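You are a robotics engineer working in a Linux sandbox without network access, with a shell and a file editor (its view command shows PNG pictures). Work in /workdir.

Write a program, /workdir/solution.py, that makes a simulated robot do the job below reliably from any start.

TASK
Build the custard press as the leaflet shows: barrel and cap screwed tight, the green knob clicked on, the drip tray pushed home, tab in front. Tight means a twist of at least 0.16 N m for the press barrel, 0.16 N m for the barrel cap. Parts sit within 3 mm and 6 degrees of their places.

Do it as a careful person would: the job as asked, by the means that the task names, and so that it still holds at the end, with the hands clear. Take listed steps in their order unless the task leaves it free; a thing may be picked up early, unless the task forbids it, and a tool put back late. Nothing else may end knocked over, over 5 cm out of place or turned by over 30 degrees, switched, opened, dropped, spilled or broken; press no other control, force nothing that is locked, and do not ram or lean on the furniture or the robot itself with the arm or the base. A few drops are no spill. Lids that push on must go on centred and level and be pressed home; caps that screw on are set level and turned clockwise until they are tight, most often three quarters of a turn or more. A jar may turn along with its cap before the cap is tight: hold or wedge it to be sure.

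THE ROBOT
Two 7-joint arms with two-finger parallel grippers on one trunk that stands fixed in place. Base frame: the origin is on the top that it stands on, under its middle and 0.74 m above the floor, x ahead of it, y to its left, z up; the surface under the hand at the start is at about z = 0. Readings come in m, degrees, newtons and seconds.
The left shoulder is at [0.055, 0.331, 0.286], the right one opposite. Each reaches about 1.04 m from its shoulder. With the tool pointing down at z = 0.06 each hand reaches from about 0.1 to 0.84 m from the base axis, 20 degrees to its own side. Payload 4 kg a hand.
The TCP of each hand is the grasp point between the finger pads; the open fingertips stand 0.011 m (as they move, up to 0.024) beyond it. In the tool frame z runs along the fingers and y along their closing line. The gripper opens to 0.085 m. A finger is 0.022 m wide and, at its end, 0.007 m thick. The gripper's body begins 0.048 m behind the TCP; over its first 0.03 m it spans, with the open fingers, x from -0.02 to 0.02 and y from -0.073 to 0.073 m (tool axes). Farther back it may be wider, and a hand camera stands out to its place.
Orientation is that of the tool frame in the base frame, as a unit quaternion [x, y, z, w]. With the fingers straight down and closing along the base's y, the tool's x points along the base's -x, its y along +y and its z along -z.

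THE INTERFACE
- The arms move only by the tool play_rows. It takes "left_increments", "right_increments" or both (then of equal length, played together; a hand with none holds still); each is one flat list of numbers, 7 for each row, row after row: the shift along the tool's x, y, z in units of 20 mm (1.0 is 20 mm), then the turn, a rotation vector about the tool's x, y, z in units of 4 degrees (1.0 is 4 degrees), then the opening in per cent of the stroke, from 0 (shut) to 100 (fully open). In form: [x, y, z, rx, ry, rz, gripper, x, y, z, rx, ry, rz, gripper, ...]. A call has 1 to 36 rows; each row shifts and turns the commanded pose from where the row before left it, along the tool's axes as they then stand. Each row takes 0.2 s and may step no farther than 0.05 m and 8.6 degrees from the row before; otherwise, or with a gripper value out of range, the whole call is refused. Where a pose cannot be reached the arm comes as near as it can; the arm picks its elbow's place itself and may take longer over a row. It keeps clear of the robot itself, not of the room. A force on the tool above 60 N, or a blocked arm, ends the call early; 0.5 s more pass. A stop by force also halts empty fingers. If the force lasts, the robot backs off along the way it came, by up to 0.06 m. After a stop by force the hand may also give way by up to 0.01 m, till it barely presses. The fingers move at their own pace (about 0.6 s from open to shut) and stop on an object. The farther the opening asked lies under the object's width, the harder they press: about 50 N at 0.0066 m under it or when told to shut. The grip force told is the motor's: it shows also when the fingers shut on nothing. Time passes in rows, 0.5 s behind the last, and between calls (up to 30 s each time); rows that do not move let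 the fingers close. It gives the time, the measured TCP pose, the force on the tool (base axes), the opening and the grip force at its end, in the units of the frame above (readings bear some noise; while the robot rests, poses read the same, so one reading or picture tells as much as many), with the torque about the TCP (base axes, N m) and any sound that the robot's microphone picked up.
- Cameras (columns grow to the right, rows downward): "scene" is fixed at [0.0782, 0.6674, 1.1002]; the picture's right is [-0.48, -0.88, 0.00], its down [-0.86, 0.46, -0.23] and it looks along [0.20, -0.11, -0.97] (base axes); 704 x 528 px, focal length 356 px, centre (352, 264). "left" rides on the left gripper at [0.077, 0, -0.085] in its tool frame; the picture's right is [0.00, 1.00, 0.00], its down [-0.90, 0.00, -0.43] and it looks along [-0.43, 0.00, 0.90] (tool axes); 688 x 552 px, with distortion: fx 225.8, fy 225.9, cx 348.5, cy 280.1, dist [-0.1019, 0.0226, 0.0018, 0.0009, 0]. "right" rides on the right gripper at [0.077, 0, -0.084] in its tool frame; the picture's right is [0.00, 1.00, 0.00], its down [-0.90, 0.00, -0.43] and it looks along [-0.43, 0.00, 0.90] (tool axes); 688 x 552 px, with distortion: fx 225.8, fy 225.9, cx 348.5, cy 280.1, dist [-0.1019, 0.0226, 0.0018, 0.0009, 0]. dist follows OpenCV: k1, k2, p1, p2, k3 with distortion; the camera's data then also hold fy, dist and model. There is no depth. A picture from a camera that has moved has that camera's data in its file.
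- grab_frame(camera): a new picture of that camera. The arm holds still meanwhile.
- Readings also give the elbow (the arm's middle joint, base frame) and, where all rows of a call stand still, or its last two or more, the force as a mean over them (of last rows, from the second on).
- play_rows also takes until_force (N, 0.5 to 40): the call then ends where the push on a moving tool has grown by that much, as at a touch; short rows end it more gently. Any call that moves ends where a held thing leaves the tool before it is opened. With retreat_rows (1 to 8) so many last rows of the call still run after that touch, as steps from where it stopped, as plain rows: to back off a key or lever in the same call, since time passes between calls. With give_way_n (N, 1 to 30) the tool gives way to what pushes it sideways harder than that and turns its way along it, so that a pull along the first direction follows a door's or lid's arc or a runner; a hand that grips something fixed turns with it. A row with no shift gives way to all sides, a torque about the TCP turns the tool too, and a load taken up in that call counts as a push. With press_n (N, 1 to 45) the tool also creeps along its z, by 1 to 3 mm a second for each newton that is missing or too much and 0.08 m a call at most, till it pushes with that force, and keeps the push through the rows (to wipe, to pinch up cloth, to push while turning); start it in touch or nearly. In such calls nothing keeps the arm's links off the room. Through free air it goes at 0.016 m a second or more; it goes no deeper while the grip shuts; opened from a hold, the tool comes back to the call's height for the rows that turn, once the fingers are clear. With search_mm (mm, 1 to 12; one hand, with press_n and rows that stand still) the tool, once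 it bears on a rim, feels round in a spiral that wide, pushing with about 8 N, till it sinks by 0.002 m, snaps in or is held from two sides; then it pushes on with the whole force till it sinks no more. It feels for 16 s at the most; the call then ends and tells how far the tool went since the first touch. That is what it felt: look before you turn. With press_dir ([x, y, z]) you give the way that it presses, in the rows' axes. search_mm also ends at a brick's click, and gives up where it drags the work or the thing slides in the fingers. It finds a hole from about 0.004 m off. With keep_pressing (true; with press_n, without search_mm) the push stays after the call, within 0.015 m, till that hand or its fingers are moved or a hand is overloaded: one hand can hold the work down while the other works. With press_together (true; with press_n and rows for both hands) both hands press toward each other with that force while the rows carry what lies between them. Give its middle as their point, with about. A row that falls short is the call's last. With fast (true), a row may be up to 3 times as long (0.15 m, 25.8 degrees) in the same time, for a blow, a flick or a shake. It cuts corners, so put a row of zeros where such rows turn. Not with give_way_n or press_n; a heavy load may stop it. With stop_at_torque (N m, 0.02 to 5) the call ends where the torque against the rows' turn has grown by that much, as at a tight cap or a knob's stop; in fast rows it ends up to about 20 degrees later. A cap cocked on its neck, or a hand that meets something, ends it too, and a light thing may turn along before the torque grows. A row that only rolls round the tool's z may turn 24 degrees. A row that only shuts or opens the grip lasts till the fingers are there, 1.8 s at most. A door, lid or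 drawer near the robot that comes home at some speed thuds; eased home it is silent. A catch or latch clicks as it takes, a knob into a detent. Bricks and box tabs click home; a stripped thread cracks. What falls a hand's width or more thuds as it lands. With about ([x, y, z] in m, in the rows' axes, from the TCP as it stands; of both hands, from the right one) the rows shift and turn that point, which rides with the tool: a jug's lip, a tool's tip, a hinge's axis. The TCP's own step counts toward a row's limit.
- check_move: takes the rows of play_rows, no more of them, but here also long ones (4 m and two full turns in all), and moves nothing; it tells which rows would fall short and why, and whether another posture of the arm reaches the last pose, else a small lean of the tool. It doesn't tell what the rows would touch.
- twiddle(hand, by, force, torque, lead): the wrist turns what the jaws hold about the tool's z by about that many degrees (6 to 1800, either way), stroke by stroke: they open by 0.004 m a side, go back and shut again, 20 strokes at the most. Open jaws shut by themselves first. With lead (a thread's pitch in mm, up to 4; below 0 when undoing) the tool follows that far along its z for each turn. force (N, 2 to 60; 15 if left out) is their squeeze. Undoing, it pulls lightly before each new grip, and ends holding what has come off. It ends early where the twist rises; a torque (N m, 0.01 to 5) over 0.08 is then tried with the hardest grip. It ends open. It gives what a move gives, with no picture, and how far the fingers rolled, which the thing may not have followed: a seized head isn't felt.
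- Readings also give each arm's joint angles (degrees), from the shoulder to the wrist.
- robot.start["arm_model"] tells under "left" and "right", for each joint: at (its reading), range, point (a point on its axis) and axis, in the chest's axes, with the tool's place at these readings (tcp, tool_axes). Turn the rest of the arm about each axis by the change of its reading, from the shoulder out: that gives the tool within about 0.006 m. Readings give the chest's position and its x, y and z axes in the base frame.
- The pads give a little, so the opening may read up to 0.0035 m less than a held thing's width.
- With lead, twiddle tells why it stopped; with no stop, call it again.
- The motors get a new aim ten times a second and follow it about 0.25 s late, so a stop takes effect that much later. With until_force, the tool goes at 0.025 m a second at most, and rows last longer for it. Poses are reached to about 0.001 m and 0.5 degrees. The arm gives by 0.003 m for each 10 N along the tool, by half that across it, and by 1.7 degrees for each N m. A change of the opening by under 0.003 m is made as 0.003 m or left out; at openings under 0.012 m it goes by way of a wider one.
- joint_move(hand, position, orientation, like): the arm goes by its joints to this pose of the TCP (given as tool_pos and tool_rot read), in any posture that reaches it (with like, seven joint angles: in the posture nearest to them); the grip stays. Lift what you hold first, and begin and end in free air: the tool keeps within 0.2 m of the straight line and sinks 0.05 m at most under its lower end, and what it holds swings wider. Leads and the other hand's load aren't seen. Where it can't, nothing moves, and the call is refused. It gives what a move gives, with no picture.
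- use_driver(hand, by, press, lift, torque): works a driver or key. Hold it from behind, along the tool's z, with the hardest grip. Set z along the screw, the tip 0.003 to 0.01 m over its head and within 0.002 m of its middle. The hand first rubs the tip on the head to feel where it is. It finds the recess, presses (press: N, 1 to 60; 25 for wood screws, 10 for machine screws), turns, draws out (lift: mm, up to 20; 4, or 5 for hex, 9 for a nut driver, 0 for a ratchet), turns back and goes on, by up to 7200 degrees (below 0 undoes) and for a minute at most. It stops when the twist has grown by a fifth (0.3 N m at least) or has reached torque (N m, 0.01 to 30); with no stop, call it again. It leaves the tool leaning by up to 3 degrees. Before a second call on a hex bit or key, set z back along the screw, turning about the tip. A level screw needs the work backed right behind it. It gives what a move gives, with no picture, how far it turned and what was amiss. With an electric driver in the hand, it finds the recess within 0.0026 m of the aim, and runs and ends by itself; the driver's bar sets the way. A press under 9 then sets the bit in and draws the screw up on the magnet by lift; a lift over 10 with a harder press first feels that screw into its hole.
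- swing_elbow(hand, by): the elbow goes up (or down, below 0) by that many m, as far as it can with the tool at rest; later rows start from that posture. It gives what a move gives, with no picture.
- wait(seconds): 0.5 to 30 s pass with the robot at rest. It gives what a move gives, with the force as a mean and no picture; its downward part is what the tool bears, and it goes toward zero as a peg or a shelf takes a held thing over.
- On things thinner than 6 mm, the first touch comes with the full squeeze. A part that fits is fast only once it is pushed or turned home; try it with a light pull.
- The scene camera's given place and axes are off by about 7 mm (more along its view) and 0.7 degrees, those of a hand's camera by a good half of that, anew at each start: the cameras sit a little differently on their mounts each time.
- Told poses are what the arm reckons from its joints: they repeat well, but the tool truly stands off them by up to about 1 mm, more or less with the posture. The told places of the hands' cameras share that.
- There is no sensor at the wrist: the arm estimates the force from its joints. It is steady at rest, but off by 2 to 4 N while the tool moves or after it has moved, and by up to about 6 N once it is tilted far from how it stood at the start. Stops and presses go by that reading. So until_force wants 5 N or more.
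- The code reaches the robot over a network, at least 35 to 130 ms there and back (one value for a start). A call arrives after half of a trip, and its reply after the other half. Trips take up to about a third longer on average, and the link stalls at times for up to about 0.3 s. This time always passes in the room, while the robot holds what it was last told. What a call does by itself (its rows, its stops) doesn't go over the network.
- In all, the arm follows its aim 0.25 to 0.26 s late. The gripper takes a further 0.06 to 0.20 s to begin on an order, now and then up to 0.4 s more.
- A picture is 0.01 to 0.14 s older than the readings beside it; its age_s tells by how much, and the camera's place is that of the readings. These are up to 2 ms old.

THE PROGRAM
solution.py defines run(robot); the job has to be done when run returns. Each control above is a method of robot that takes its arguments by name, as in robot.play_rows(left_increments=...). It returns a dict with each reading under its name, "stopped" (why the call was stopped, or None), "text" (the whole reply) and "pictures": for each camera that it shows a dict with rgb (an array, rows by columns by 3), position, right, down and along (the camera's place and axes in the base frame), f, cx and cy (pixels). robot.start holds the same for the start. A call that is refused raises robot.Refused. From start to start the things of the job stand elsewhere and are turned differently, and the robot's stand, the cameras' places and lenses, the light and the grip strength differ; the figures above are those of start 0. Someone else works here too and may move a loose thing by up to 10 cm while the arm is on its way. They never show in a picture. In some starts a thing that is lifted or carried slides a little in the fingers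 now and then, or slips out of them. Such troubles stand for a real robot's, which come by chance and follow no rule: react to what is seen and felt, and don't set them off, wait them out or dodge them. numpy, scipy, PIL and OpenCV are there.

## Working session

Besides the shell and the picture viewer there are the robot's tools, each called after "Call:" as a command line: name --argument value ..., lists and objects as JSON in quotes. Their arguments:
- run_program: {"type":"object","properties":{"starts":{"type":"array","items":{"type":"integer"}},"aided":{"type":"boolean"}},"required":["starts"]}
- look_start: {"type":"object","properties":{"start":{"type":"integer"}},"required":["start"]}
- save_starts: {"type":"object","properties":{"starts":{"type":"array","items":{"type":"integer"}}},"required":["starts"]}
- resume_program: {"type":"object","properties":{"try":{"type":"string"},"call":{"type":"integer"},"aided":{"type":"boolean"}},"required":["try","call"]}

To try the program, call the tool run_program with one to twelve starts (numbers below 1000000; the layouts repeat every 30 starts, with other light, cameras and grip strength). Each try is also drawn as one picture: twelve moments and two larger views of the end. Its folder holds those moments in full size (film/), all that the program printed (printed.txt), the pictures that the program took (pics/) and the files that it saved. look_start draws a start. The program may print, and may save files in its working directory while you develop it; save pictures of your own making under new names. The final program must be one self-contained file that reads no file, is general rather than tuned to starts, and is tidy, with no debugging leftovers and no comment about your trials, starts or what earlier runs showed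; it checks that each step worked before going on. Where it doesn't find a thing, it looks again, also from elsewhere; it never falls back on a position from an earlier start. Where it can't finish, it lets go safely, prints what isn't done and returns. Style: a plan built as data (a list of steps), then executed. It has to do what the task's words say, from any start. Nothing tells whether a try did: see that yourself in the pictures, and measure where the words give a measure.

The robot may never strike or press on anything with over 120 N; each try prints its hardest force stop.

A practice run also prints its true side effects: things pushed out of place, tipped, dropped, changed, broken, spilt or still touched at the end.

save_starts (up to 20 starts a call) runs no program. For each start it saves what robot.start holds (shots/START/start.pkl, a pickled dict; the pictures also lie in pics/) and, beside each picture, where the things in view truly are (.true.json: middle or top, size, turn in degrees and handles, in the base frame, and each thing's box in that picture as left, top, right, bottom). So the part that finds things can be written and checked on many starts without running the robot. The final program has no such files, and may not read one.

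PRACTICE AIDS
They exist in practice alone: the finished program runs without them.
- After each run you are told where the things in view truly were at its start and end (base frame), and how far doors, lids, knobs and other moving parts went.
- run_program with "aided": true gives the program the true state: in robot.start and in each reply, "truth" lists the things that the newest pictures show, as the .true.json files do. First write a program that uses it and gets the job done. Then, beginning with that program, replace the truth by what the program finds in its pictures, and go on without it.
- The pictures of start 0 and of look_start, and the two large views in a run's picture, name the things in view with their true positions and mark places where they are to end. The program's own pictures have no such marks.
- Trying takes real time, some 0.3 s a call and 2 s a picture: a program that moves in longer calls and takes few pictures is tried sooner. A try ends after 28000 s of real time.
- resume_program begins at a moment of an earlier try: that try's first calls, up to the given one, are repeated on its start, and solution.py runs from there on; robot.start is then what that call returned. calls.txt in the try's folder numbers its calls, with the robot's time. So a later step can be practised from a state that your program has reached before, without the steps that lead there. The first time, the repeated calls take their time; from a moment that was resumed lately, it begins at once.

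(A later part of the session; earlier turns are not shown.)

```bash
cd /workdir && cat src/70_worker.py src/80_plan.py
```

```text
# ----------------------------------------------------------------------------
# The worker: the left arm with its camera, and what it knows of the table
# ----------------------------------------------------------------------------

# Arm poses (see Arm.polar) from which the camera takes in all that the arm can reach.
SURVEY = ([(bearing, 0.22, 0.31, 0, 0, -12) for bearing in (90, 58, 26, -6, -38, -70)]
          + [(bearing, 0.3, 0.31, -90, 0, 0) for bearing in (-35, 5, 45, 85)])
TABLE_AREA = (-0.1, -0.4), (0.82, 1.08)
RIGHT_ARM_PARKING = [(bearing, 0.19, 0.36, 90, 0, 0) for bearing in (50, 150)]

SURE, FAIR = 0.5, 0.33
RING_GRIP = 0.0408
RING_SQUASH = np.diag([1, 0.86, 1, 1])


class Trouble(Exception):
    """Something did not go as it should; the step is worth another attempt."""


def apart(part, a, b):
    """How far two poses of a part are from each other: the distance, and the angle that matters."""
    turned = angle(a[:3, 2], b[:3, 2]) if part.round else norm(rotation_between(a, b))
    return norm(carry(a, part.shape.middle) - carry(b, part.shape.middle)), turned


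class Worker:
    """Moves, looks and keeps track of the things."""

    def __init__(self, robot):
        self.link = Link(robot)
        self.arm = Arm(self.link, "left")
        self.poses, self.seated, self.lost = {}, {}, {}
        self.planner = Planner(self.arm, self.poses)
        self.mount, self.table = np.eye(4), np.array([139.0, 161.0, 142.0])
        self.load = self.traced = self.first_held = self.origin = None
        self.trail = []

    # Moving

    def move(self, path, **options):
        there = self.arm.follow(path, **options)
        if not there and not self.link.readings["stopped"] and norm((self.arm.aim - path[-1])[:3, 3]) < 0.03:
            there = self.arm.follow(path[-1:], step=0.005)
        if not there:
            raise Trouble(self.link.readings["stopped"] or "the arm fell short")

    def go(self, goal):
        """Travel to a tool pose; an empty hand passes above all that may stand in its way."""
        far = norm(goal[:3, 3] - self.arm.aim[:3, 3]) > 0.05
        opening = max(self.arm.opening, self.arm.width)
        self.move(self.planner.route(self.arm.aim, goal, opening, self.load, 0.17 if far and not self.load else 0))

    def feel(self, goal, step=0.002, force=6):
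        """Move till the tool is at the goal or touches something; tells whether it got there."""
        there = self.arm.follow([goal], step=step, until_force=force)
        self.mind_load()
        return there

    def mind_load(self):
        if "left the tool" in (self.link.readings["stopped"] or ""):
            raise Trouble("the part slipped out of the fingers")

    def settle(self, goal):
        """Take out what error a move has left."""
        for _ in range(3):
            error = inv(self.arm.pose) @ goal
            if norm(error[:3, 3]) > 0.25 * MM or norm(rotation_between(np.eye(4), error)) > 0.15:
                self.move([self.arm.aim @ error], step=0.005)

    def park_other_arm(self):
        other = Arm(self.link, "right")
        other.opening = 0.0
        for values in RIGHT_ARM_PARKING:
            raised = shift(z=0.36 - other.aim[2, 3]) @ other.aim
            if not other.follow(other.swing(raised, other.unpolar(values))):
                raise Trouble("the right arm did not get out of the way")

    # Looking

    def look(self):
        picture = self.link.call("grab_frame", camera="left")["pictures"]["left"]
        if (colour := table_colour(picture["rgb"])) is not None:
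            self.table = colour
        return View(picture, self.arm.pose, self.arm.width, self.table, self.mount)

    def survey(self):
        views = []
        for values in SURVEY:
            self.go(self.arm.unpolar(values))
            views.append(self.look())
        return views

    def observe(self, point, part, count=2, distance=0.22):
        """Pictures of the part that is thought to be at this point, from different sides."""
        if not self.load:
            self.arm.opening = STROKE
        tools, costs, eyes = self.planner.viewpoints(point, distance, max(self.arm.opening, self.arm.width), self.load, [part])
        if not len(tools):
            raise Trouble(f"there is no place to see the {part.name} from")
        views = []
        for _ in range(count):
            chosen = np.argmin(costs + 0.4 * norm(tools[:, :3, 0] - self.arm.aim[:3, 0], axis=1)
                               + norm(tools[:, :3, 3] - self.arm.aim[:3, 3], axis=1))
            self.go(tools[chosen])
            views.append(self.look())
            costs = costs + 3 * np.exp(-(norm(eyes - eyes[chosen], axis=1) / 0.11) ** 2)
            costs = costs + 0.3 * (count > 2) * (1 + tools[:, :3, 0] @ tools[chosen, :3, 0]) ** 2
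        return views

    def solids(self, *skip):
        """All that may hide or bear a part."""
        solids = self.planner.solids(*skip) + [(ARM_BASE, frame(self.arm.shoulder * [1, side, 0])) for side in (1, -1)]
        if self.load and self.load[0] not in skip:
            solids.append((self.load[0].shape, self.arm.pose @ self.load[1]))
        return solids + [(POLE_FOOT, np.eye(4))]

    def note(self, part, pose):
        self.poses[part] = pose
        if part is STAND:
            self.poses.update({other: pose @ seat for other, seat in self.seated.items()})

    def riders(self, part):
        """The part, with what moves along with it."""
        return [part, *self.seated] if part is STAND else [part, RING] if part is HOLDER else [part]

    def in_sight(self, part, view):
        """The share of the part that the view should show."""
        return view.open_to(carry(self.poses[part], part.paint), self.solids(*self.riders(part))).mean()

    def confirm(self, part, views, deadband=0.0):
        """Whether the part is where it was, within a centimetre; its pose is brought up to date."""
        pose, solids = self.poses[part], self.solids(part)
        sighting = fit(part, pose, views, solids)
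        if sighting.quality < SURE:
            sighting = best([sighting, fit_near(part, [pose], views, solids)])
        if sighting.quality < SURE and part is STAND:
            deadband = 0.004
        if sighting.quality >= FAIR and apart(part, pose, sighting.pose)[0] >= deadband:
            self.note(part, sighting.pose)
        return sighting.quality >= FAIR

    def sightings(self, part, field):
        """Sightings of a part on the table or, failing that, on top of something; the best first."""
        solids, found = self.solids(*self.riders(part)), []
        for heights in ([0.043, 0] if part is RING else [0], [0.013, 0.035, 0.066] if part.pinches else []):
            if best(found).quality < FAIR + 0.05:
                for height, tilt in itertools.product(heights, part.tilts):
                    found += [sighting._replace(quality=sighting.quality * (0.95 if tilt or height else 1))
                              for sighting in field.search(part, shift(z=height) @ part.resting(tilt), solids)]
        return sorted(found, key=lambda sighting: -sighting.quality)

    def unless_askew(self, part, sighting, poses, views):
        """The sighting, unless the part fits clearly better when it may tilt from one of these poses."""
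        askew = best(fit(part, pose, views, self.solids(part), ANYHOW, reaches=(6, 4, 3, 2, 1.5, 1.5)) for pose in poses)
        if askew.quality <= sighting.quality + 0.1:
            return sighting
        if sighting.quality < FAIR:
            return askew
        distance, turned = apart(part, sighting.pose, askew.pose)
        return askew if distance > 3 * MM or turned > 4 else sighting

    def locate(self, part, views, point, hints=()):
        """Search the pictures for the part, round the point and at the hinted poses; tells whether it is there."""
        sighting = best(self.sightings(part, Field(views, point[:2] - 0.18, point[:2] + 0.18)))
        if part.pinches:
            sighting = best([sighting] + [fit(part, pose, views, self.solids(part), LEVEL) for pose in hints])
            sighting = self.unless_askew(part, sighting, [*hints, sighting.pose] if sighting.quality else hints, views)
        elif part in self.poses:
            sighting = best([sighting, fit(part, self.poses[part], views, self.solids(part))])
        if sighting.quality >= FAIR:
            self.note(part, sighting.pose)
        return sighting.quality >= FAIR

    def review(self, views, point, *skip):
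        """Follow the things round the point that have been moved since they were last seen."""
        for part in list(self.poses):
            points = carry(self.poses[part], part.paint)
            if part in (*skip, *self.seated, LEAFLET) or norm((points - point)[:, :2], axis=1).min() > 0.15:
                continue
            clear = [view for view in views if self.in_sight(part, view) > 0.8]
            if clear and not self.confirm(part, clear, deadband=0.004):
                self.locate(part, views, points.mean(0))

    def leads(self, part, first):
        """Points where the part may be: those at hand, then those that a new survey suggests."""
        yield from first
        if not self.load:
            for sighting in self.sightings(part, Field(self.survey(), *TABLE_AREA))[:5]:
                yield carry(sighting.pose, part.shape.middle)

    def find(self, part, points=None, hints=()):
        """Look at the part from close by, wherever it now is."""
        if points is None:
            points = [carry(self.poses[part], part.shape.middle) if part in self.poses else self.lost[part]]
        for point in self.leads(part, points):
            views = self.observe(point, part, distance=0.3 if part is STAND else 0.22)
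            self.review(views, point, part)
            if self.locate(part, views, point, hints):
                return
        raise Trouble(f"the {part.name} is nowhere in sight")

    def take_stock(self):
        """Survey the table, fit the camera's mount on the stand, and find everything."""
        self.poses.clear()
        self.planner.clutter = None
        views = self.survey()
        field = Field(views, *TABLE_AREA)
        stand = best(fit(STAND, sighting.pose, views, reaches=(6, 4, 3, 2, 1.5), mount_play=MOUNT_PLAY)
                     for sighting in field.search(STAND, STAND.resting(0), self.solids(), count=3))
        if stand.quality < FAIR:
            raise Trouble("the stand is nowhere in sight")
        field = self.calibrate(stand, views)
        for part in (LEAFLET, HOLDER):
            seen = [sighting.pose for sighting in self.sightings(part, field) if sighting.quality >= FAIR]
            if seen:
                self.note(part, min(seen, key=lambda pose: norm(pose[:3, 3] - stand.pose[:3, 3])))
        self.planner.clutter = Clutter(field, self.solids())
        close = self.observe(carry(stand.pose, STAND.shape.middle), STAND, count=4)
        self.locate(STAND, close, stand.pose[:3, 3])
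        if fit(STAND, self.poses[STAND], close, mount_play=MOUNT_PLAY).quality < SURE:
            raise Trouble("the stand is not where it was")
        moved = apart(STAND, stand.pose, self.poses[STAND])[0] > 0.004
        field = self.calibrate(fit(STAND, self.poses[STAND], close + views * (not moved), mount_play=MOUNT_PLAY), views)
        for part in (RING, BLUE_NOZZLE, KNOB, CAP, COLLAR, TRAY, BARREL, PISTON, STEEL_NOZZLE):
            sightings = self.sightings(part, field)
            if best(sightings).quality >= SURE:
                self.note(part, sightings[0].pose)
            else:
                self.find(part, [carry(sighting.pose, part.shape.middle) for sighting in sightings[:5]])
        self.planner.clutter = Clutter(field, self.solids())

    def calibrate(self, stand, views):
        """Adopt a sighting of the stand with its camera mount; gives the survey as it then looks."""
        self.mount = stand.mount
        self.note(STAND, stand.pose)
        for view in views:
            view.correct(self.mount)
        return Field(views, *TABLE_AREA)


class Assembler(Worker):
    """Picks parts up and fits them."""

    # Holding

    def grasp(self, part, transfer):
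        """Come down round the part, looking on the way, and close the fingers on it."""
        hold = inv(self.poses[part]) @ transfer.pick
        self.arm.opening = transfer.grip.opening
        self.go(transfer.pick @ shift(z=-HOVER))
        view = self.look()
        if not self.confirm(part, [view]):
            raise Trouble(f"the {part.name} is no longer where it was")
        self.review([view], transfer.pick[:3, 3], part)
        pick = self.poses[part] @ hold
        if not np.isfinite(self.planner.rate(pick[None], self.arm.opening, part)[0]):
            self.planner.failed.append(pick)
            raise Trouble(f"there is no room to take the {part.name} this way")
        self.move([pick @ shift(z=-HOVER)], step=0.005)
        if not self.feel(pick, step=0.005, force=9):
            self.planner.failed.append(pick)
            raise Trouble(f"the hand met something on its way to the {part.name}")
        if not self.confirm(part, [self.look()]):
            raise Trouble(f"the {part.name} is not between the fingers")
        self.settle(self.poses[part] @ hold)
        held = inv(self.arm.pose) @ self.poses[part]
        self.arm.set_opening(RING_GRIP if part is RING else 0.0)
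        if abs(self.arm.width - transfer.grip.width) > 0.005:
            self.planner.failed.append(pick)
            raise Trouble(f"the fingers did not close on the {part.name}")
        view, squash = self.look(), inv(held) @ RING_SQUASH @ held if part is RING else np.eye(4)
        squash[:3, 3] = 0
        pose = fit(part, view.tool @ held @ squash, [view], play=GRIPPED, axes=view.tool[:3, :3]).pose @ inv(squash)
        self.traced = copy.copy(part)
        self.traced.shape = Tracing(part.shape, pose, view, squash)
        if part.colour in ("grey", "black"):
            self.traced.colour = "any"
        self.first_held = inv(view.tool) @ pose
        self.load, self.origin = (part, self.first_held), self.poses.pop(part)

    def pick(self, part, transfer):
        self.grasp(part, transfer)
        self.move([shift(z=0.03) @ self.arm.aim], step=0.005)
        self.inspect(self.look())

    def inspect(self, view):
        """See how the load now sits in the fingers."""
        part, held = self.load
        sighting = follow_in_hand(self.traced, [self.first_held, held], view, self.planner.solids())
        if sighting.quality < 0.25:
            raise Trouble(f"the {part.name} is not as it was in the fingers")
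        self.load = part, inv(view.tool) @ sighting.pose

    def holding(self):
        """Whether the load is still between the fingers."""
        part, held = self.load
        if part is RING:
            return painted(RING, self.arm.pose @ held, [self.look()], []) > 0.4
        return self.arm.width > 0.002

    def tool_for(self, pose):
        """The tool pose that puts the load at this pose."""
< truncated lines 303-310 >
...-HOVER)], step=0.012)

    def set_down(self, poses):
        """Put the load on the table, at the handiest of these poses."""
        part, held = self.load
        cost, target = self.planner.placing(part, inv(held), self.arm.width, on_table(poses))
        if not np.isfinite(cost):
            raise Trouble(f"there is no place to put the {part.name} down")
        self.go(self.tool_for(shift(z=HOVER) @ target))
        with contextlib.suppress(Trouble):
            self.inspect(self.look())
        self.move([self.tool_for(shift(z=HOVER) @ target)], step=0.005)
        if self.feel(self.tool_for(shift(z=0.004) @ target), step=0.003):
            self.feel(self.tool_for(shift(z=0 if part is RING else -0.003) @ target), step=0.001)
        self.release()
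        self.poses[part] = target

    # Fitting. A step's points are in the stand's frame.

    def place(self, point):
        return self.poses[STAND] @ frame(np.multiply(point, MM))

    def goal(self, step):
        first, last = self.place(step.way[0]), self.place(step.way[-1])
        return Goal([last], frame(first[:3, 3] - last[:3, 3]), step.steepest)

    def fetch(self, step):
        """Take the part in a grip that it can be fitted with, by way of a free spot if need be."""
        for _ in range(4):
            direct = self.planner.transfer(step.part, self.poses[step.part], self.goal(step))
            stopover = None if direct and (direct.cost < 9 or step.part is RING) else self.planner.stopover(step.part, self.goal(step))
            if direct and not (stopover and stopover.cost + 3 < direct.cost):
                return self.pick(step.part, direct)
            if not stopover:
                break
            self.pick(step.part, stopover)
            self.set_down([stopover.target])
            self.find(step.part)
        raise Trouble(f"there is no way to take the {step.part.name}")

    def aligned(self, point, spin, within):
        """Look whether the load is where it should be at this point over the stand, both as they now are."""
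        view = self.look()
        self.inspect(view)
        if self.in_sight(STAND, view) > 0.15 and not self.confirm(STAND, [view]):
            self.back_out()
            self.find(STAND)
            return False
        distance, turned = apart(self.load[0], view.tool @ self.load[1], self.place(point) @ spin)
        return distance < within and turned < 4

    def advance(self, points, spin):
        """Carry the load through these points over the stand, and remember the way back."""
        path = [self.tool_for(self.place(point) @ spin) for point in points]
        self.trail += path[:1]
        self.move(path, step=0.008)
        self.trail += path[1:]

    def back_out(self):
        """Go straight up to the last point that the load has passed, and back along its way."""
        trail, self.trail = self.trail, []
        if trail:
            self.move([shift(z=max(0, trail[-1][2, 3] - self.arm.aim[2, 3])) @ self.arm.aim], step=0.005)
            self.move(trail[::-1], step=0.008)

    def line_up(self, step):
        """Bring the load along its way till just before the end; gives its turn about its own axis."""
        for _ in range(4):
            part, held = self.load
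            cost, target = self.planner.placing(part, inv(held), self.arm.width, self.goal(step))
            if not np.isfinite(cost):
                raise Trouble(f"the {part.name} cannot be fitted in this grip")
            spin = inv(self.place(step.way[-1])) @ target
            self.go(self.tool_for(self.place(step.way[0]) @ spin))
            if self.aligned(step.way[0], spin, 0.012):
                self.advance(step.way[:2], spin)
                if self.aligned(step.way[1], spin, 0.005):
                    self.advance(step.way[1:-1], spin)
                    self.settle(self.trail[-1])
                    return spin
                self.back_out()
        raise Trouble(f"the {step.part.name} does not come to lie in line")

    def insert(self, step):
        """Lower the load into its place. If it bears on a rim, feel round for the way in."""
        spin = self.line_up(step)
        end = self.place(step.way[-1])
        self.feel(self.tool_for(end @ spin))
        for side in (1, -1, 0):
            left = (self.arm.pose @ self.load[1])[2, 3] - end[2, 3]
            if left < (0.004 if step.part is TRAY else 0.006):
                return
            if not side or step.part is RING:
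                raise Trouble(f"the {step.part.name} does not go in")
            if step.part is TRAY:
                beside = self.tool_for(end @ shift(x=side * 2.2 * MM))
                self.move([shift(z=0.004) @ self.arm.aim, shift(z=left + 0.004) @ beside], step=0.003)
                self.feel(beside)
            else:
                self.arm.press(8, 5, search_mm=4)
                self.mind_load()
                left = (self.arm.pose @ self.load[1])[2, 3] - end[2, 3]
                if left > 0.006:
                    self.feel(shift(z=-left) @ self.arm.aim)

    def let_go(self, step):
        self.release()

    def centre_ring(self, step):
        """Pinch the ring and the nozzle's flange together from two sides, so that it drops round the boss."""
        self.release()
        tools = np.array([self.place(step.seat) @ pointing_down((0, 0, fingertip(0.047) - 0.006), yaw)
                          for yaw in range(0, 360, 15)])
        costs = np.minimum(self.planner.rate(tools, 0.07, RING), 100)
        first = np.argmin(costs + np.roll(costs, -6))
        for i in (first, (first + 6) % len(tools)):
            if costs[i] < 100:
                self.arm.opening = 0.07
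                self.go(shift(z=0.03) @ tools[i])
                if self.feel(tools[i], step=0.004, force=9):
                    self.settle(tools[i])
                    self.arm.set_opening(0.0455)
                    self.arm.set_opening(0.06)
                self.move([shift(z=0.03) @ tools[i]], step=0.012)

    def push_home(self, step):
        """Push the tray back by its tab with the shut fingers."""
        self.release()
        pads, forward = hand_spheres(0.0)[0], self.poses[STAND][:3, 1]
        tab = self.place(step.seat) @ shift(0, -0.0438, 0.02)
        pushes = []
        for yaw, lean in itertools.product((90, 270, 0, 180), (0, 15, 30, 45)):
            tool = tab @ turn(X, lean) @ pointing_down((0, 0, 0), yaw) @ shift(z=-fingertip(0))
            centres = carry(tool, pads[:, :3]) - tab[:3, 3]
            pushes.append(frame(-forward * (centres @ forward + pads[:, 3])[centres[:, 2] < 0.018].max()) @ tool)
        back = frame(forward * ((self.poses[TRAY] - self.place(step.seat))[:3, 3] @ forward - 0.012))
        costs = self.planner.rate(back @ np.array(pushes), 0.0, TRAY) + self.planner.rate(np.array(pushes), 0.0, TRAY)
        costs += 4 * (np.arange(len(pushes)) >= 8) + 0.8 * (np.arange(len(pushes)) % 4)
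        if not np.isfinite(costs.min()):
            raise Trouble("there is no room to push the tray")
        push = inv(self.poses[STAND]) @ pushes[costs.argmin()]
        self.arm.opening = 0.0
        self.go(shift(z=0.05) @ back @ self.poses[STAND] @ push)
        view = self.look()
        if self.in_sight(STAND, view) > 0.15 and not self.confirm(STAND, [view]):
            raise Trouble("the stand is not where it was")
        push = self.poses[STAND] @ push
        if self.feel(back @ push, step=0.005, force=9) and self.feel(frame(-0.005 * forward) @ push, step=0.004):
            self.feel(frame(0.001 * forward) @ push, step=0.001)
        clear = frame(-0.015 * forward) @ self.arm.aim
        self.move([clear, shift(z=HOVER) @ clear], step=0.01)

    def screw_tight(self, step):
        """Turn the part clockwise till the twist rises, and try it once more in a new grip."""
        if self.load and (angle(self.arm.pose[:3, 2], -Z) > 2 or norm(self.load[1][:2, 3]) > 0.002):
            self.release()
        if not self.load:
            pose = self.poses[step.part] = shift(z=self.poses[step.part][2, 3]) @ self.place((0, 0, 0))
            transfer = self.planner.transfer(step.part, pose, Goal([pose], shift(z=HOVER), 0))
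            if not transfer:
                raise Trouble(f"there is no room to turn the {step.part.name}")
            self.grasp(step.part, transfer)
        self.load, self.poses[step.part] = None, self.place(step.seat)
        stops = 0
        for _ in range(6):
            stopped = self.arm.twiddle(by=1200, force=30, torque=0.25, lead=2)
            stops = stops + 1 if "torque" in stopped else 0
            if stops == 2 or stopped and not stops:
                break
        self.move([self.arm.aim @ shift(z=-HOVER)], step=0.012)
        if stops < 2:
            raise Trouble(f"the {step.part.name} does not get tight")

    def click_on(self, step):
        """Press the knob till it is heard to snap: in the grip first, then from above with the shut fingers."""
        for force in (20, 34):
            if self.load and "snap" not in self.link.heard:
                self.arm.press(force, 10)
        self.release()
        if "snap" not in self.link.heard:
            top = self.place(step.seat) @ shift(z=0.034)
            tools = np.array([top @ pointing_down((0, 0, fingertip(0)), yaw) for yaw in range(0, 360, 30)])
            tool = tools[self.planner.rate(tools, 0.0, KNOB).argmin()]
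            self.arm.opening = 0.0
            self.go(shift(z=0.03) @ tool)
            self.feel(shift(z=-0.004) @ tool)
            self.arm.press(45, 15)
            self.move([shift(z=HOVER) @ self.arm.aim], step=0.012)
        if "snap" not in self.link.heard:
            raise Trouble("the knob did not click")

    def check(self, step):
        """See from two sides that the part sits in its place."""
        part = step.part
        views = self.observe(carry(self.place(step.seat), part.shape.middle), part, distance=0.2)
        if not self.confirm(STAND, views):
            self.find(STAND)
        seat = self.place(step.seat)
        sighting = self.unless_askew(part, fit(part, seat, views, self.solids(part), LEVEL), [seat], views)
        distance, turned = apart(part, seat, sighting.pose)
        if sighting.quality < FAIR or distance > 2.5 * MM or turned > 5:
            raise Trouble(f"the {part.name} is not in its place")
        self.seated[part], self.poses[part] = frame(np.multiply(step.seat, MM)), seat

    def assemble(self, step):
        """One attempt at a step, from whatever state an earlier attempt has left."""
        part = step.part
        self.seated.pop(part, None)
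        self.find(part, hints=[self.place(step.seat), self.place(step.way[-1])])
        distance, turned = min(apart(part, self.poses[part], self.place(point))
                               for point in np.linspace(step.way[-1], step.seat, 20))
        if distance > step.catch[0] * MM or turned > step.catch[1]:
            self.link.heard = ""
            self.fetch(step)
            self.insert(step)
        step.finish(self, step)
        self.check(step)

    def recover(self):
        """After trouble: back off, and put down what is still held."""
        self.arm.aim = self.arm.pose
        if self.load:
            part = self.load[0]
            with contextlib.suppress(Trouble):
                if not self.trail and self.arm.aim[2, 3] < 0.1:
                    self.trail = [shift(z=0.03) @ self.arm.aim]
                self.back_out()
                if self.holding():
                    spots = [frame(spot) for spot in self.planner.free_spots(part, self.arm.aim[:3, 3])]
                    return self.set_down([self.origin] + spots * (part is not RING))
            self.load, self.lost[part] = None, self.arm.pose[:3, 3] * [1, 1, 0]
            self.poses.pop(part, None)
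        self.arm.set_opening(min(STROKE, self.arm.width + 0.013))
        if self.arm.aim[2, 3] < 0.27:
            self.arm.follow([self.arm.aim @ shift(z=-HOVER)], step=0.012)

    def withdraw(self):
        """Leave with the hand open, high above the table and away from the press."""
        self.arm.opening = STROKE
        poses = [self.arm.unpolar((bearing, 0.25, 0.38, 0, 0, 0)) for bearing in (-40, 85)]
        centre = self.poses.get(STAND, np.eye(4))[:3, 3]
        self.go(max(poses, key=lambda pose: norm(pose[:3, 3] - centre)))
# ----------------------------------------------------------------------------
# The plan, in the leaflet's order
# ----------------------------------------------------------------------------

# Points are those of a part's underside, in mm in the stand's frame: from the neck's axis on the
# table, x toward the spare hole and y toward the back. A part is lined up by sight at the first two
# points of its way and feels down the last stretch; finish then brings it to its seat. Steepest is the most that the hand
# may lean at that. A part found within catch (mm, degrees) of its place only needs finishing.
Step = namedtuple("Step", "text part way seat finish steepest catch", defaults=(Assembler.let_go, 25, (2.5, 5)))


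def down(x, entry, end):
    return [(x, 0, entry + 30), (x, 0, entry + 5), (x, 0, end)]


PLAN = [
    Step("drip tray pushed home", TRAY, [(0, -110, 50), (0, -102, 27), (0, -62, 25), (0, -62, 11.5)], (0, -5, 11.5),
         Assembler.push_home, steepest=45, catch=(4, 4)),
    Step("steel nozzle in the neck", STEEL_NOZZLE, down(0, 74, 51), (0, 0, 49), steepest=65),
    Step("blue nozzle in the spare hole", BLUE_NOZZLE, down(86, 66, 43), (86, 0, 41), steepest=65),
    Step("seal ring on the nozzle", RING, down(0, 85, 85.7), (0, 0, 82), Assembler.centre_ring, 35, catch=(10, 25)),
    Step("barrel screwed tight", BARREL, down(0, 88, 70.5), (0, 0, 66.5), Assembler.screw_tight, catch=(5, 5)),
    Step("piston in the barrel", PISTON, down(0, 161.5, 85.5), (0, 0, 88)),
    Step("cap screwed tight", CAP, down(0, 208, 155), (0, 0, 152), Assembler.screw_tight, catch=(5, 5)),
    Step("collar on the rod", COLLAR, down(0, 212, 167.5), (0, 0, 170)),
    Step("knob clicked on", KNOB, down(0, 212, 197), (0, 0, 198), Assembler.click_on, catch=(5, 5)),
]
ATTEMPTS = 6


def persist(worker, action, *arguments):
    """Try an action till it works, clearing up after each failure; tells whether it did."""
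    for _ in range(ATTEMPTS):
        try:
            action(*arguments)
            return True
        except (Trouble, worker.link.robot.Refused) as trouble:
            print(f"Trouble: {trouble}.")
            worker.recover()
    return False


def run(robot):
    worker, done = Assembler(robot), []
    if persist(worker, worker.park_other_arm) and persist(worker, worker.take_stock):
        done = list(itertools.takewhile(lambda step: persist(worker, worker.assemble, step), PLAN))
    persist(worker, worker.withdraw)
    left = [step.text for step in PLAN[len(done):]]
    print("Not done: " + "; ".join(left) + "." if left else "The custard press is built.")
```

```bash
cd /workdir && sed -n 296,315p src/70_worker.py; cat src/50_arm.py src/60_planner.py
```

```text
        part, held = self.load
        if part is RING:
            return painted(RING, self.arm.pose @ held, [self.look()], []) > 0.4
        return self.arm.width > 0.002

    def tool_for(self, pose):
        """The tool pose that puts the load at this pose."""
        return pose @ inv(self.load[1])

    def release(self):
        if self.load:
            part, held = self.load
            self.load, self.trail, self.poses[part] = None, [], self.arm.pose @ held
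            self.arm.set_opening(min(STROKE, self.arm.width + 0.013))
            self.move([self.arm.aim @ shift(z=-HOVER)], step=0.012)

    def set_down(self, poses):
        """Put the load on the table, at the handiest of these poses."""
        part, held = self.load
        cost, target = self.planner.placing(part, inv(held), self.arm.width, on_table(poses))


# ----------------------------------------------------------------------------
# The arms
# ----------------------------------------------------------------------------

STROKE = 0.085


def fingertip(width):
    """How far the fingertips stand beyond the TCP at this opening."""
    return np.sqrt(0.057 ** 2 - (width / 2 - 0.005) ** 2) - 0.0325


def hand_spheres(width):
    """Spheres (x, y, z, radius; tool axes) that cover the pads, and those that cover the rest."""
    tip, half, knuckle = fingertip(width) / MM, width / 2 / MM, 50 + 130 * width
    pads = [(x, half + y, tip - 1.5, 1.5) for x in (-9.5, -3, 3, 9.5) for y in (1.5, 5.5)]
    pads += [(x, half + 7, tip - back, 7) for x in (-4.5, 4.5) for back in (10, 20, 30)]
    body = [(x, y, z, 13) for x in (-8, 8) for y, z in
            ((half + 14, tip - 46), ((half + 14 + knuckle) / 2, tip / 2 - 53), (knuckle, -60), (knuckle, -80))]
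    body += [(0, 14, -68, 22), (-42, 4, -98, 21), (82, 8, -98, 21), (58, 28, -148, 28), (52, 0, -125, 28)]
    body += [(0, 0, -z, 42 if z < 200 else 48) for z in range(115, 330, 35)]
    return [np.vstack([group, np.multiply(group, [1, -1, 1, 1])]) * MM for group in (pads, body)]


class Arm:
    """One arm with its gripper: what it can reach, and how it is moved."""

    def __init__(self, link, name):
        self.link, self.name = link, name
        model = link.readings["arm_model"][name]
        joints = np.array(model["point"]) + link.readings["chest position"]
        self.shoulder = np.r_[joints[0, :2], joints[1, 2]]
        self.upper, self.fore = norm(joints[3] - joints[1]), norm(joints[5] - joints[3])
        self.hand = norm(np.array(model["tcp"]) - model["point"][5])
        self.aim = self.pose
        self.opening = self.width

    def reading(self, what):
        return np.array(self.link.readings[f"{self.name}_{what}"], float)

    @property
    def pose(self):
        return frame(self.reading("tool_pos"), Rotation.from_quat(self.reading("tool_rot")).as_matrix())

    @property
    def width(self):
        return float(self.reading("gripper_width"))

    def bones(self, poses):
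        """Elbow and wrist for tool poses, with the elbow straight above the arm's line."""
        wrist = poses[..., :3, 3] - self.hand * poses[..., :3, 2]
        span = np.clip(norm(wrist - self.shoulder, axis=-1, keepdims=True), 0.15, self.upper + self.fore)
        out = unit(wrist - self.shoulder)
        along = (self.upper ** 2 - self.fore ** 2 + span ** 2) / (2 * span)
        rise = np.sqrt(np.maximum(self.upper ** 2 - along ** 2, 0))
        return self.shoulder + along * out + rise * unit(Z - out * out[..., 2:]), wrist

    def strain(self, poses):
        """For tool poses: near 0 in an easy posture, above 1 beyond the joints' ranges."""
        elbow, wrist = self.bones(poses)
        span = norm(wrist - self.shoulder, axis=-1)
        forearm, tool = unit(wrist - elbow), poses[..., :3, 2]
        side = unit(np.cross(wrist - self.shoulder, Z))
        hinge = unit(np.cross(tool, forearm) + 0.3 * side)
        bend, swivel, roll = (np.degrees(np.arccos(np.clip((a * b).sum(-1), -1, 1)))
                              for a, b in ((forearm, tool), (hinge, side), (hinge, poses[..., :3, 1])))
        out = wrist[..., :2] - self.shoulder[:2]
        bearing = np.abs(np.degrees(np.arctan2(out[..., 1], out[..., 0])))
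        return np.max([(0.29 - span) / 0.036, (span - 0.66) / 0.058, (0.22 - norm(out, axis=-1)) / 0.06,
                       (bearing - 100) / 35, (bend - 95) / 17, (30 - bend) / 35, (swivel - 40) / 50,
                       (roll - 90) / 62, 0 * span], axis=0)

    def polar(self, pose):
        """A tool pose as the wrist's bearing, radius and height and the tool's yaw and leans."""
        wrist = self.bones(pose)[1] - self.shoulder
        yaw, roll, pitch = Rotation.from_matrix((pose @ turn(X, 180))[:3, :3]).as_euler("ZXY", True)
        bearing = heading(wrist)
        return np.array([bearing, norm(wrist[:2]), pose[2, 3], wrap(yaw - bearing), roll, pitch])

    def unpolar(self, values):
        bearing, radius, height, yaw, roll, pitch = values
        pose = turn(Z, yaw + bearing) @ turn(X, roll) @ turn(Y, pitch) @ turn(X, 180)
        pose[:3, 3] = self.shoulder + radius * toward(bearing) + self.hand * pose[:3, 2]
        pose[2, 3] = height
        return pose

    def swing(self, start, goal, count=12):
        """Poses from start to goal that go round the arm's base and unwind the wrist."""
        first = self.polar(start)
        wound = self.reading("joint angles")[[4, 6]].sum() * (-1 if self.name == "left" else 1)
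        first[3] = wound + wrap(first[3] - wound)
        return [self.unpolar(v) for v in np.linspace(first, self.polar(goal), count)]

    def rows(self, path, step, spin):
        """The rows that take the commanded pose along the path, easing in and out."""
        path = [self.aim, *path]
        lengths = [max(norm(b[:3, 3] - a[:3, 3]) / step, norm(rotation_between(a, b)) / spin, 1e-6)
                   for a, b in zip(path, path[1:])]
        marks = np.r_[0, np.cumsum(lengths)]
        count = np.arange(np.ceil(marks[-1]) + 2 * (marks[-1] > 1.5 and step > 0.005))
        pace = np.minimum(1, np.minimum(count + 1, count[::-1] + 1) / 3) if step > 0.005 else count * 0 + 1
        rows, last = [], self.aim
        for mark in np.cumsum(pace) / pace.sum() * marks[-1]:
            i = min(np.searchsorted(marks, mark), len(lengths))
            pose = between(path[i - 1], path[i], (mark - marks[i - 1]) / lengths[i - 1])
            rows.append([*(inv(last) @ pose)[:3, 3] / 0.02, *rotation_between(last, pose) / 4, self.percent])
            last = pose
        return rows

    @property
    def percent(self):
        return float(np.clip(100 * self.opening / STROKE, 0, 100))

    def play(self, rows, **options):
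        """Play rows; tells whether they ran to their end."""
        for first in range(0, len(rows), 36):
            flat = [float(v) for row in rows[first:first + 36] for v in row]
            if self.link.call("play_rows", **{f"{self.name}_increments": flat}, **options)["stopped"]:
                return False
        return True

    def follow(self, path, step=0.035, spin=7.5, **options):
        """Move through the poses; tells whether the tool got to the last one."""
        done = self.play(self.rows(path, step, spin), **options)
        pose, goal = self.pose, path[-1]
        there = norm(pose[:3, 3] - goal[:3, 3]) < 0.005 and norm(rotation_between(pose, goal)) < 2
        self.aim = goal if done and there else pose
        return done and there

    def set_opening(self, width):
        self.opening = width
        self.play([[0] * 6 + [self.percent]])

    def press(self, force, rows, **options):
        """Push straight down with this force for so many rows."""
        down = [float(v) for v in -self.aim[2, :3]]
        self.play([[0] * 6 + [self.percent]] * rows, press_n=force, press_dir=down, **options)
        self.aim = self.pose

    def twiddle(self, **options):
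        """Turn what the jaws hold; tells why it stopped."""
        stopped = self.link.call("twiddle", hand=self.name, **options)["stopped"]
        self.aim, self.opening = self.pose, self.width
        return stopped or ""


class Link:
    """The robot, with its newest readings and the sounds that it has heard."""

    def __init__(self, robot):
        self.robot, self.readings, self.heard = robot, dict(robot.start), ""

    def call(self, control, **arguments):
        reply = getattr(self.robot, control)(**arguments)
        self.readings.update(reply)
        self.heard += " ".join(re.findall(r"heard:(.*)", reply["text"]))
        return reply
# ----------------------------------------------------------------------------
# Choosing grips and ways. A load is a held part with its pose in the tool's frame.
# ----------------------------------------------------------------------------

HOVER = 0.06
EYE = np.array([0.077, 0, -0.085])

Grip = namedtuple("Grip", "cost pose width opening")
Transfer = namedtuple("Transfer", "cost grip pick target")
Goal = namedtuple("Goal", "poses approach steepest")


def grips(part):
    """The ways to hold a part, the best first, each with the tool's pose in the part's frame."""
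    found = []
    for rank, (x, y, z, yaw, width, reach) in enumerate(part.pinches):
        for pitch, share in itertools.product((0, *range(-155, 160, 10)), (1, 0.35)):
            pose = pointing_down(np.array([x, y, z]) * MM, yaw, pitch) @ shift(z=share * reach * MM - fingertip(width * MM))
            body = hand_spheres(width * MM)[1]
            if (part.shape.distance(carry(pose, body[:, :3])) - body[:, 3]).min() > 2 * MM:
                cost = abs(pitch) / 25 + (pitch != 0) + 4 * (share < 1) + (0, 1.5, 3.5, 1.5)[rank]
                found.append(Grip(cost, pose, width * MM, min(STROKE, (width + 16) * MM)))
    return sorted(found, key=lambda grip: grip.cost)


def spun(part, poses):
    """The poses that are as good as these: a round part may be turned about its axis."""
    return np.array([pose @ turn(Z, spin) for pose in poses for spin in range(0, 360 if part.round else 1, 10)])


def on_table(poses):
    return Goal(poses, shift(z=HOVER), 180)


class Planner:
    """Rates tool poses by reach and by room, among the things whose poses are known."""

    def __init__(self, arm, poses):
        self.arm, self.poses = arm, poses
        self.clutter, self.failed = None, []

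    def solids(self, *skip):
        return [(part.shape, pose) for part, pose in self.poses.items() if part not in skip]

    def room(self, centres, radii, skip=()):
        """The least gap of each set of spheres to the things, up to 0.04 m."""
        solids = self.solids(*skip) + [(POLE, shift(x=-0.05)), (POLE_FOOT, np.eye(4))]
        if LEAFLET in self.poses:
            solids.append((WALL, self.poses[LEAFLET]))
        radii, gaps = np.broadcast_to(radii, centres.shape[:-1]), np.full(centres.shape[:-1], 0.04)
        for shape, pose in solids:
            near = norm(centres - carry(pose, shape.middle), axis=-1) < shape.radius + radii + 0.04
            if near.any():
                gaps[near] = np.minimum(gaps[near], shape.distance(carry(inv(pose), centres[near])) - radii[near])
        return gaps.min(-1)

    def gaps(self, tools, opening, skip=(), load=None):
        """For tool poses: the gaps to the things and to the table, and how deep they go into clutter."""
        spheres = np.vstack(hand_spheres(opening))
        if load:
            skin = carry(load[1], load[0].shape.skin)
            skin = skin[::len(skin) // 80 + 1]
            spheres = np.vstack([spheres, np.c_[skin, np.full(len(skin), 2 * MM)]])
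        centres = np.einsum("nij,kj->nki", tools[:, :3, :3], spheres[:, :3]) + tools[:, None, :3, 3]
        elbow, wrist = self.arm.bones(tools)
        centres = np.concatenate([centres, np.linspace(wrist, elbow, 6, axis=1)[:, 1:4]], 1)
        radii = np.r_[spheres[:, 3], [0.055] * 3]
        depth = self.clutter.depth(centres, radii) if self.clutter else np.zeros(len(tools))
        return self.room(centres, radii, skip), (centres[..., 2] - radii).min(1), depth

    def rate(self, tools, opening, part=None, approach=shift(z=HOVER)):
        """The cost of working at each tool pose, with the way back along the tool and along the approach."""
        stages = [tools @ shift(z=-back) for back in (0, 0.015, 0.035, HOVER)]
        stages += [frame(share * approach[:3, 3]) @ tools for share in (0.3, 0.65, 1)]
        strain = np.max([self.arm.strain(stages[i]) for i in (0, 3, 6)], axis=0)
        cost = np.full(len(tools), np.inf)
        good = (strain < 1) & (tools[:, 2, 2] < 0.1)
        if good.any():
            gap, height, depth = (values.reshape(len(stages), -1) for values in
                                  self.gaps(np.vstack([stage[good] for stage in stages]), opening, (part,)))
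            gap, lean = gap.min(0), 1 + tools[good, 2, 2]
            cost[good] = np.where((gap > 0.5 * MM) & (height.min(0) > 0.5 * MM), 0, np.inf)
            cost[good] += 2 * strain[good] ** 2 + 3 * np.maximum(1 - gap / 0.015, 0) ** 2 + 250 * depth.max(0) + lean
        for pose in self.failed:
            cost += 3 * np.exp(-(norm(tools[:, :3, 3] - pose[:3, 3], axis=1) / 0.02) ** 2
                               - 3 * (1 - np.abs(tools[:, :3, 1] @ pose[:3, 1])))
        return cost

    def placing(self, part, hold, width, goal):
        """For a part held like this: the cost of the best of the goal's poses, and that pose."""
        targets = spun(part, goal.poses)
        costs = self.rate(targets @ hold, width + 0.008, part, goal.approach)
        return costs.min(), targets[costs.argmin()]

    def transfer(self, part, start, goal):
        """The best way to bring the part from this pose to the goal in one grip, or None."""
        best = Transfer(np.inf, None, None, None)
        for grip in grips(part):
            if grip.cost < best.cost and angle(grip.pose[:3, 2], -Z) < goal.steepest + 1:
                picks = spun(part, [start]) @ grip.pose
                costs = grip.cost + self.rate(picks, grip.opening, part)
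                if costs.min() < best.cost:
                    cost, target = self.placing(part, grip.pose, grip.width, goal)
                    if cost + costs.min() < best.cost:
                        best = Transfer(cost + costs.min(), grip, picks[costs.argmin()], target)
        return best if best.grip else None

    def free_spots(self, part, near, count=6):
        """Places on the table with room to set the part down, apart from each other, the best first."""
        spots = np.array([self.arm.shoulder * [1, 1, 0] + radius * toward(bearing)
                          for radius in np.arange(0.25, 0.6, 0.03) for bearing in range(-70, 100, 5)])
        centres, radius = spots[:, None] + 0.01 * Z, 0.06
        room = self.room(centres, radius, (part,)) - self.clutter.depth(centres, radius + 0.03)
        costs = -room + 0.06 * norm(spots - near, axis=1) + 0.15 * np.abs(norm(spots - self.arm.shoulder, axis=1) - 0.48)
        costs[room < min(part.shape.radius, 0.055) + 0.012 - radius] = np.inf
        while count and np.isfinite(costs.min()):
            spot, count = spots[costs.argmin()], count - 1
            costs[norm(spots - spot, axis=1) < 0.07] = np.inf
            yield spot

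    def stopover(self, part, goal):
        """A transfer to a free spot, from where the part gets to the goal or can at least be stood upright."""
        start = self.poses[part]
        for tilt in part.tilts[:2]:
            options = []
            for spot in self.free_spots(part, start[:3, 3]):
                onward = on_table([frame(spot)]) if tilt else goal
                yaws = range(0, 360, 30) if tilt or not part.round else [0]
                for pose in (frame(spot) @ turn(Z, yaw) @ part.resting(tilt) for yaw in yaws):
                    if (second := self.transfer(part, pose, onward)) and (
                            first := self.transfer(part, start, on_table([pose]))):
                        options.append(first._replace(cost=first.cost + second.cost))
                if len(options) > 2:
                    break
            if options:
                return min(options, key=lambda option: option.cost)
        return None

    def route(self, start, goal, opening, load=None, lowest=0.0):
        """A way from start to goal: up, round the arm's base as low as there is room, and down."""
        best, way = np.inf, None
        from_ends = np.minimum(np.arange(25), np.arange(25)[::-1])
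        for level in np.arange(min(max(lowest, min(start[2, 3], goal[2, 3])), 0.43), 0.44, 0.02):
            swing = np.array(self.arm.swing(*(shift(z=max(0, level - pose[2, 3])) @ pose for pose in (start, goal)), 25))
            gap, height, depth = self.gaps(swing, opening, load[:1] if load else (), load)
            wanted = np.minimum(0.02, min(gap[0], gap[-1]) + 0.004 * from_ends)
            lack = max((wanted - MM - gap).max(), (0.01 - height).max(), depth[2:-2].max(),
                       (self.arm.strain(swing).max() - 1.05) / 50)
            if lack < best:
                best, way = lack, [*swing[::2], goal]
            if lack <= 0:
                break
        return way

    def viewpoints(self, point, distance, opening, load=None, skip=()):
        """Tool poses from which the camera has the point in clear sight at about that distance, and their costs."""
        tools = np.array([pointing_down(point, yaw, pitch) @ frame(-EYE - (distance + more) * unit(slant))
                          for slant in ((-0.25, 0, 1), (-0.15, 0.4, 1), (-0.15, -0.4, 1)) for more in (0, 0.08)
                          for pitch in (0, -20, 20) for yaw in range(0, 360, 20)])
        strain = np.maximum(self.arm.strain(tools), self.arm.strain(shift(z=0.03) @ tools))
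        tools, strain = tools[strain < 0.9], strain[strain < 0.9]
        gap, height, depth = self.gaps(tools, opening, load[:1] if load else (), load)
        eyes = tools[:, :3, :3] @ EYE + tools[:, :3, 3]
        hidden = sum(shape.hides(carry(inv(pose), eyes), carry(inv(pose), point))
                     for shape, pose in self.solids(*skip) + [(ARM_BASE, frame(self.arm.shoulder * [1, 1, 0]))])
        costs = (strain ** 2 + 3 * (1 + tools[:, 2, 2]) + 8 * norm(eyes - point, axis=1) + 3 * hidden
                 + 30 * np.maximum(0.135 - height, 0))
        good = (gap > 0.02) & (height > 0.03) & (depth <= 0)
        return tools[good], costs[good], eyes[good]
```

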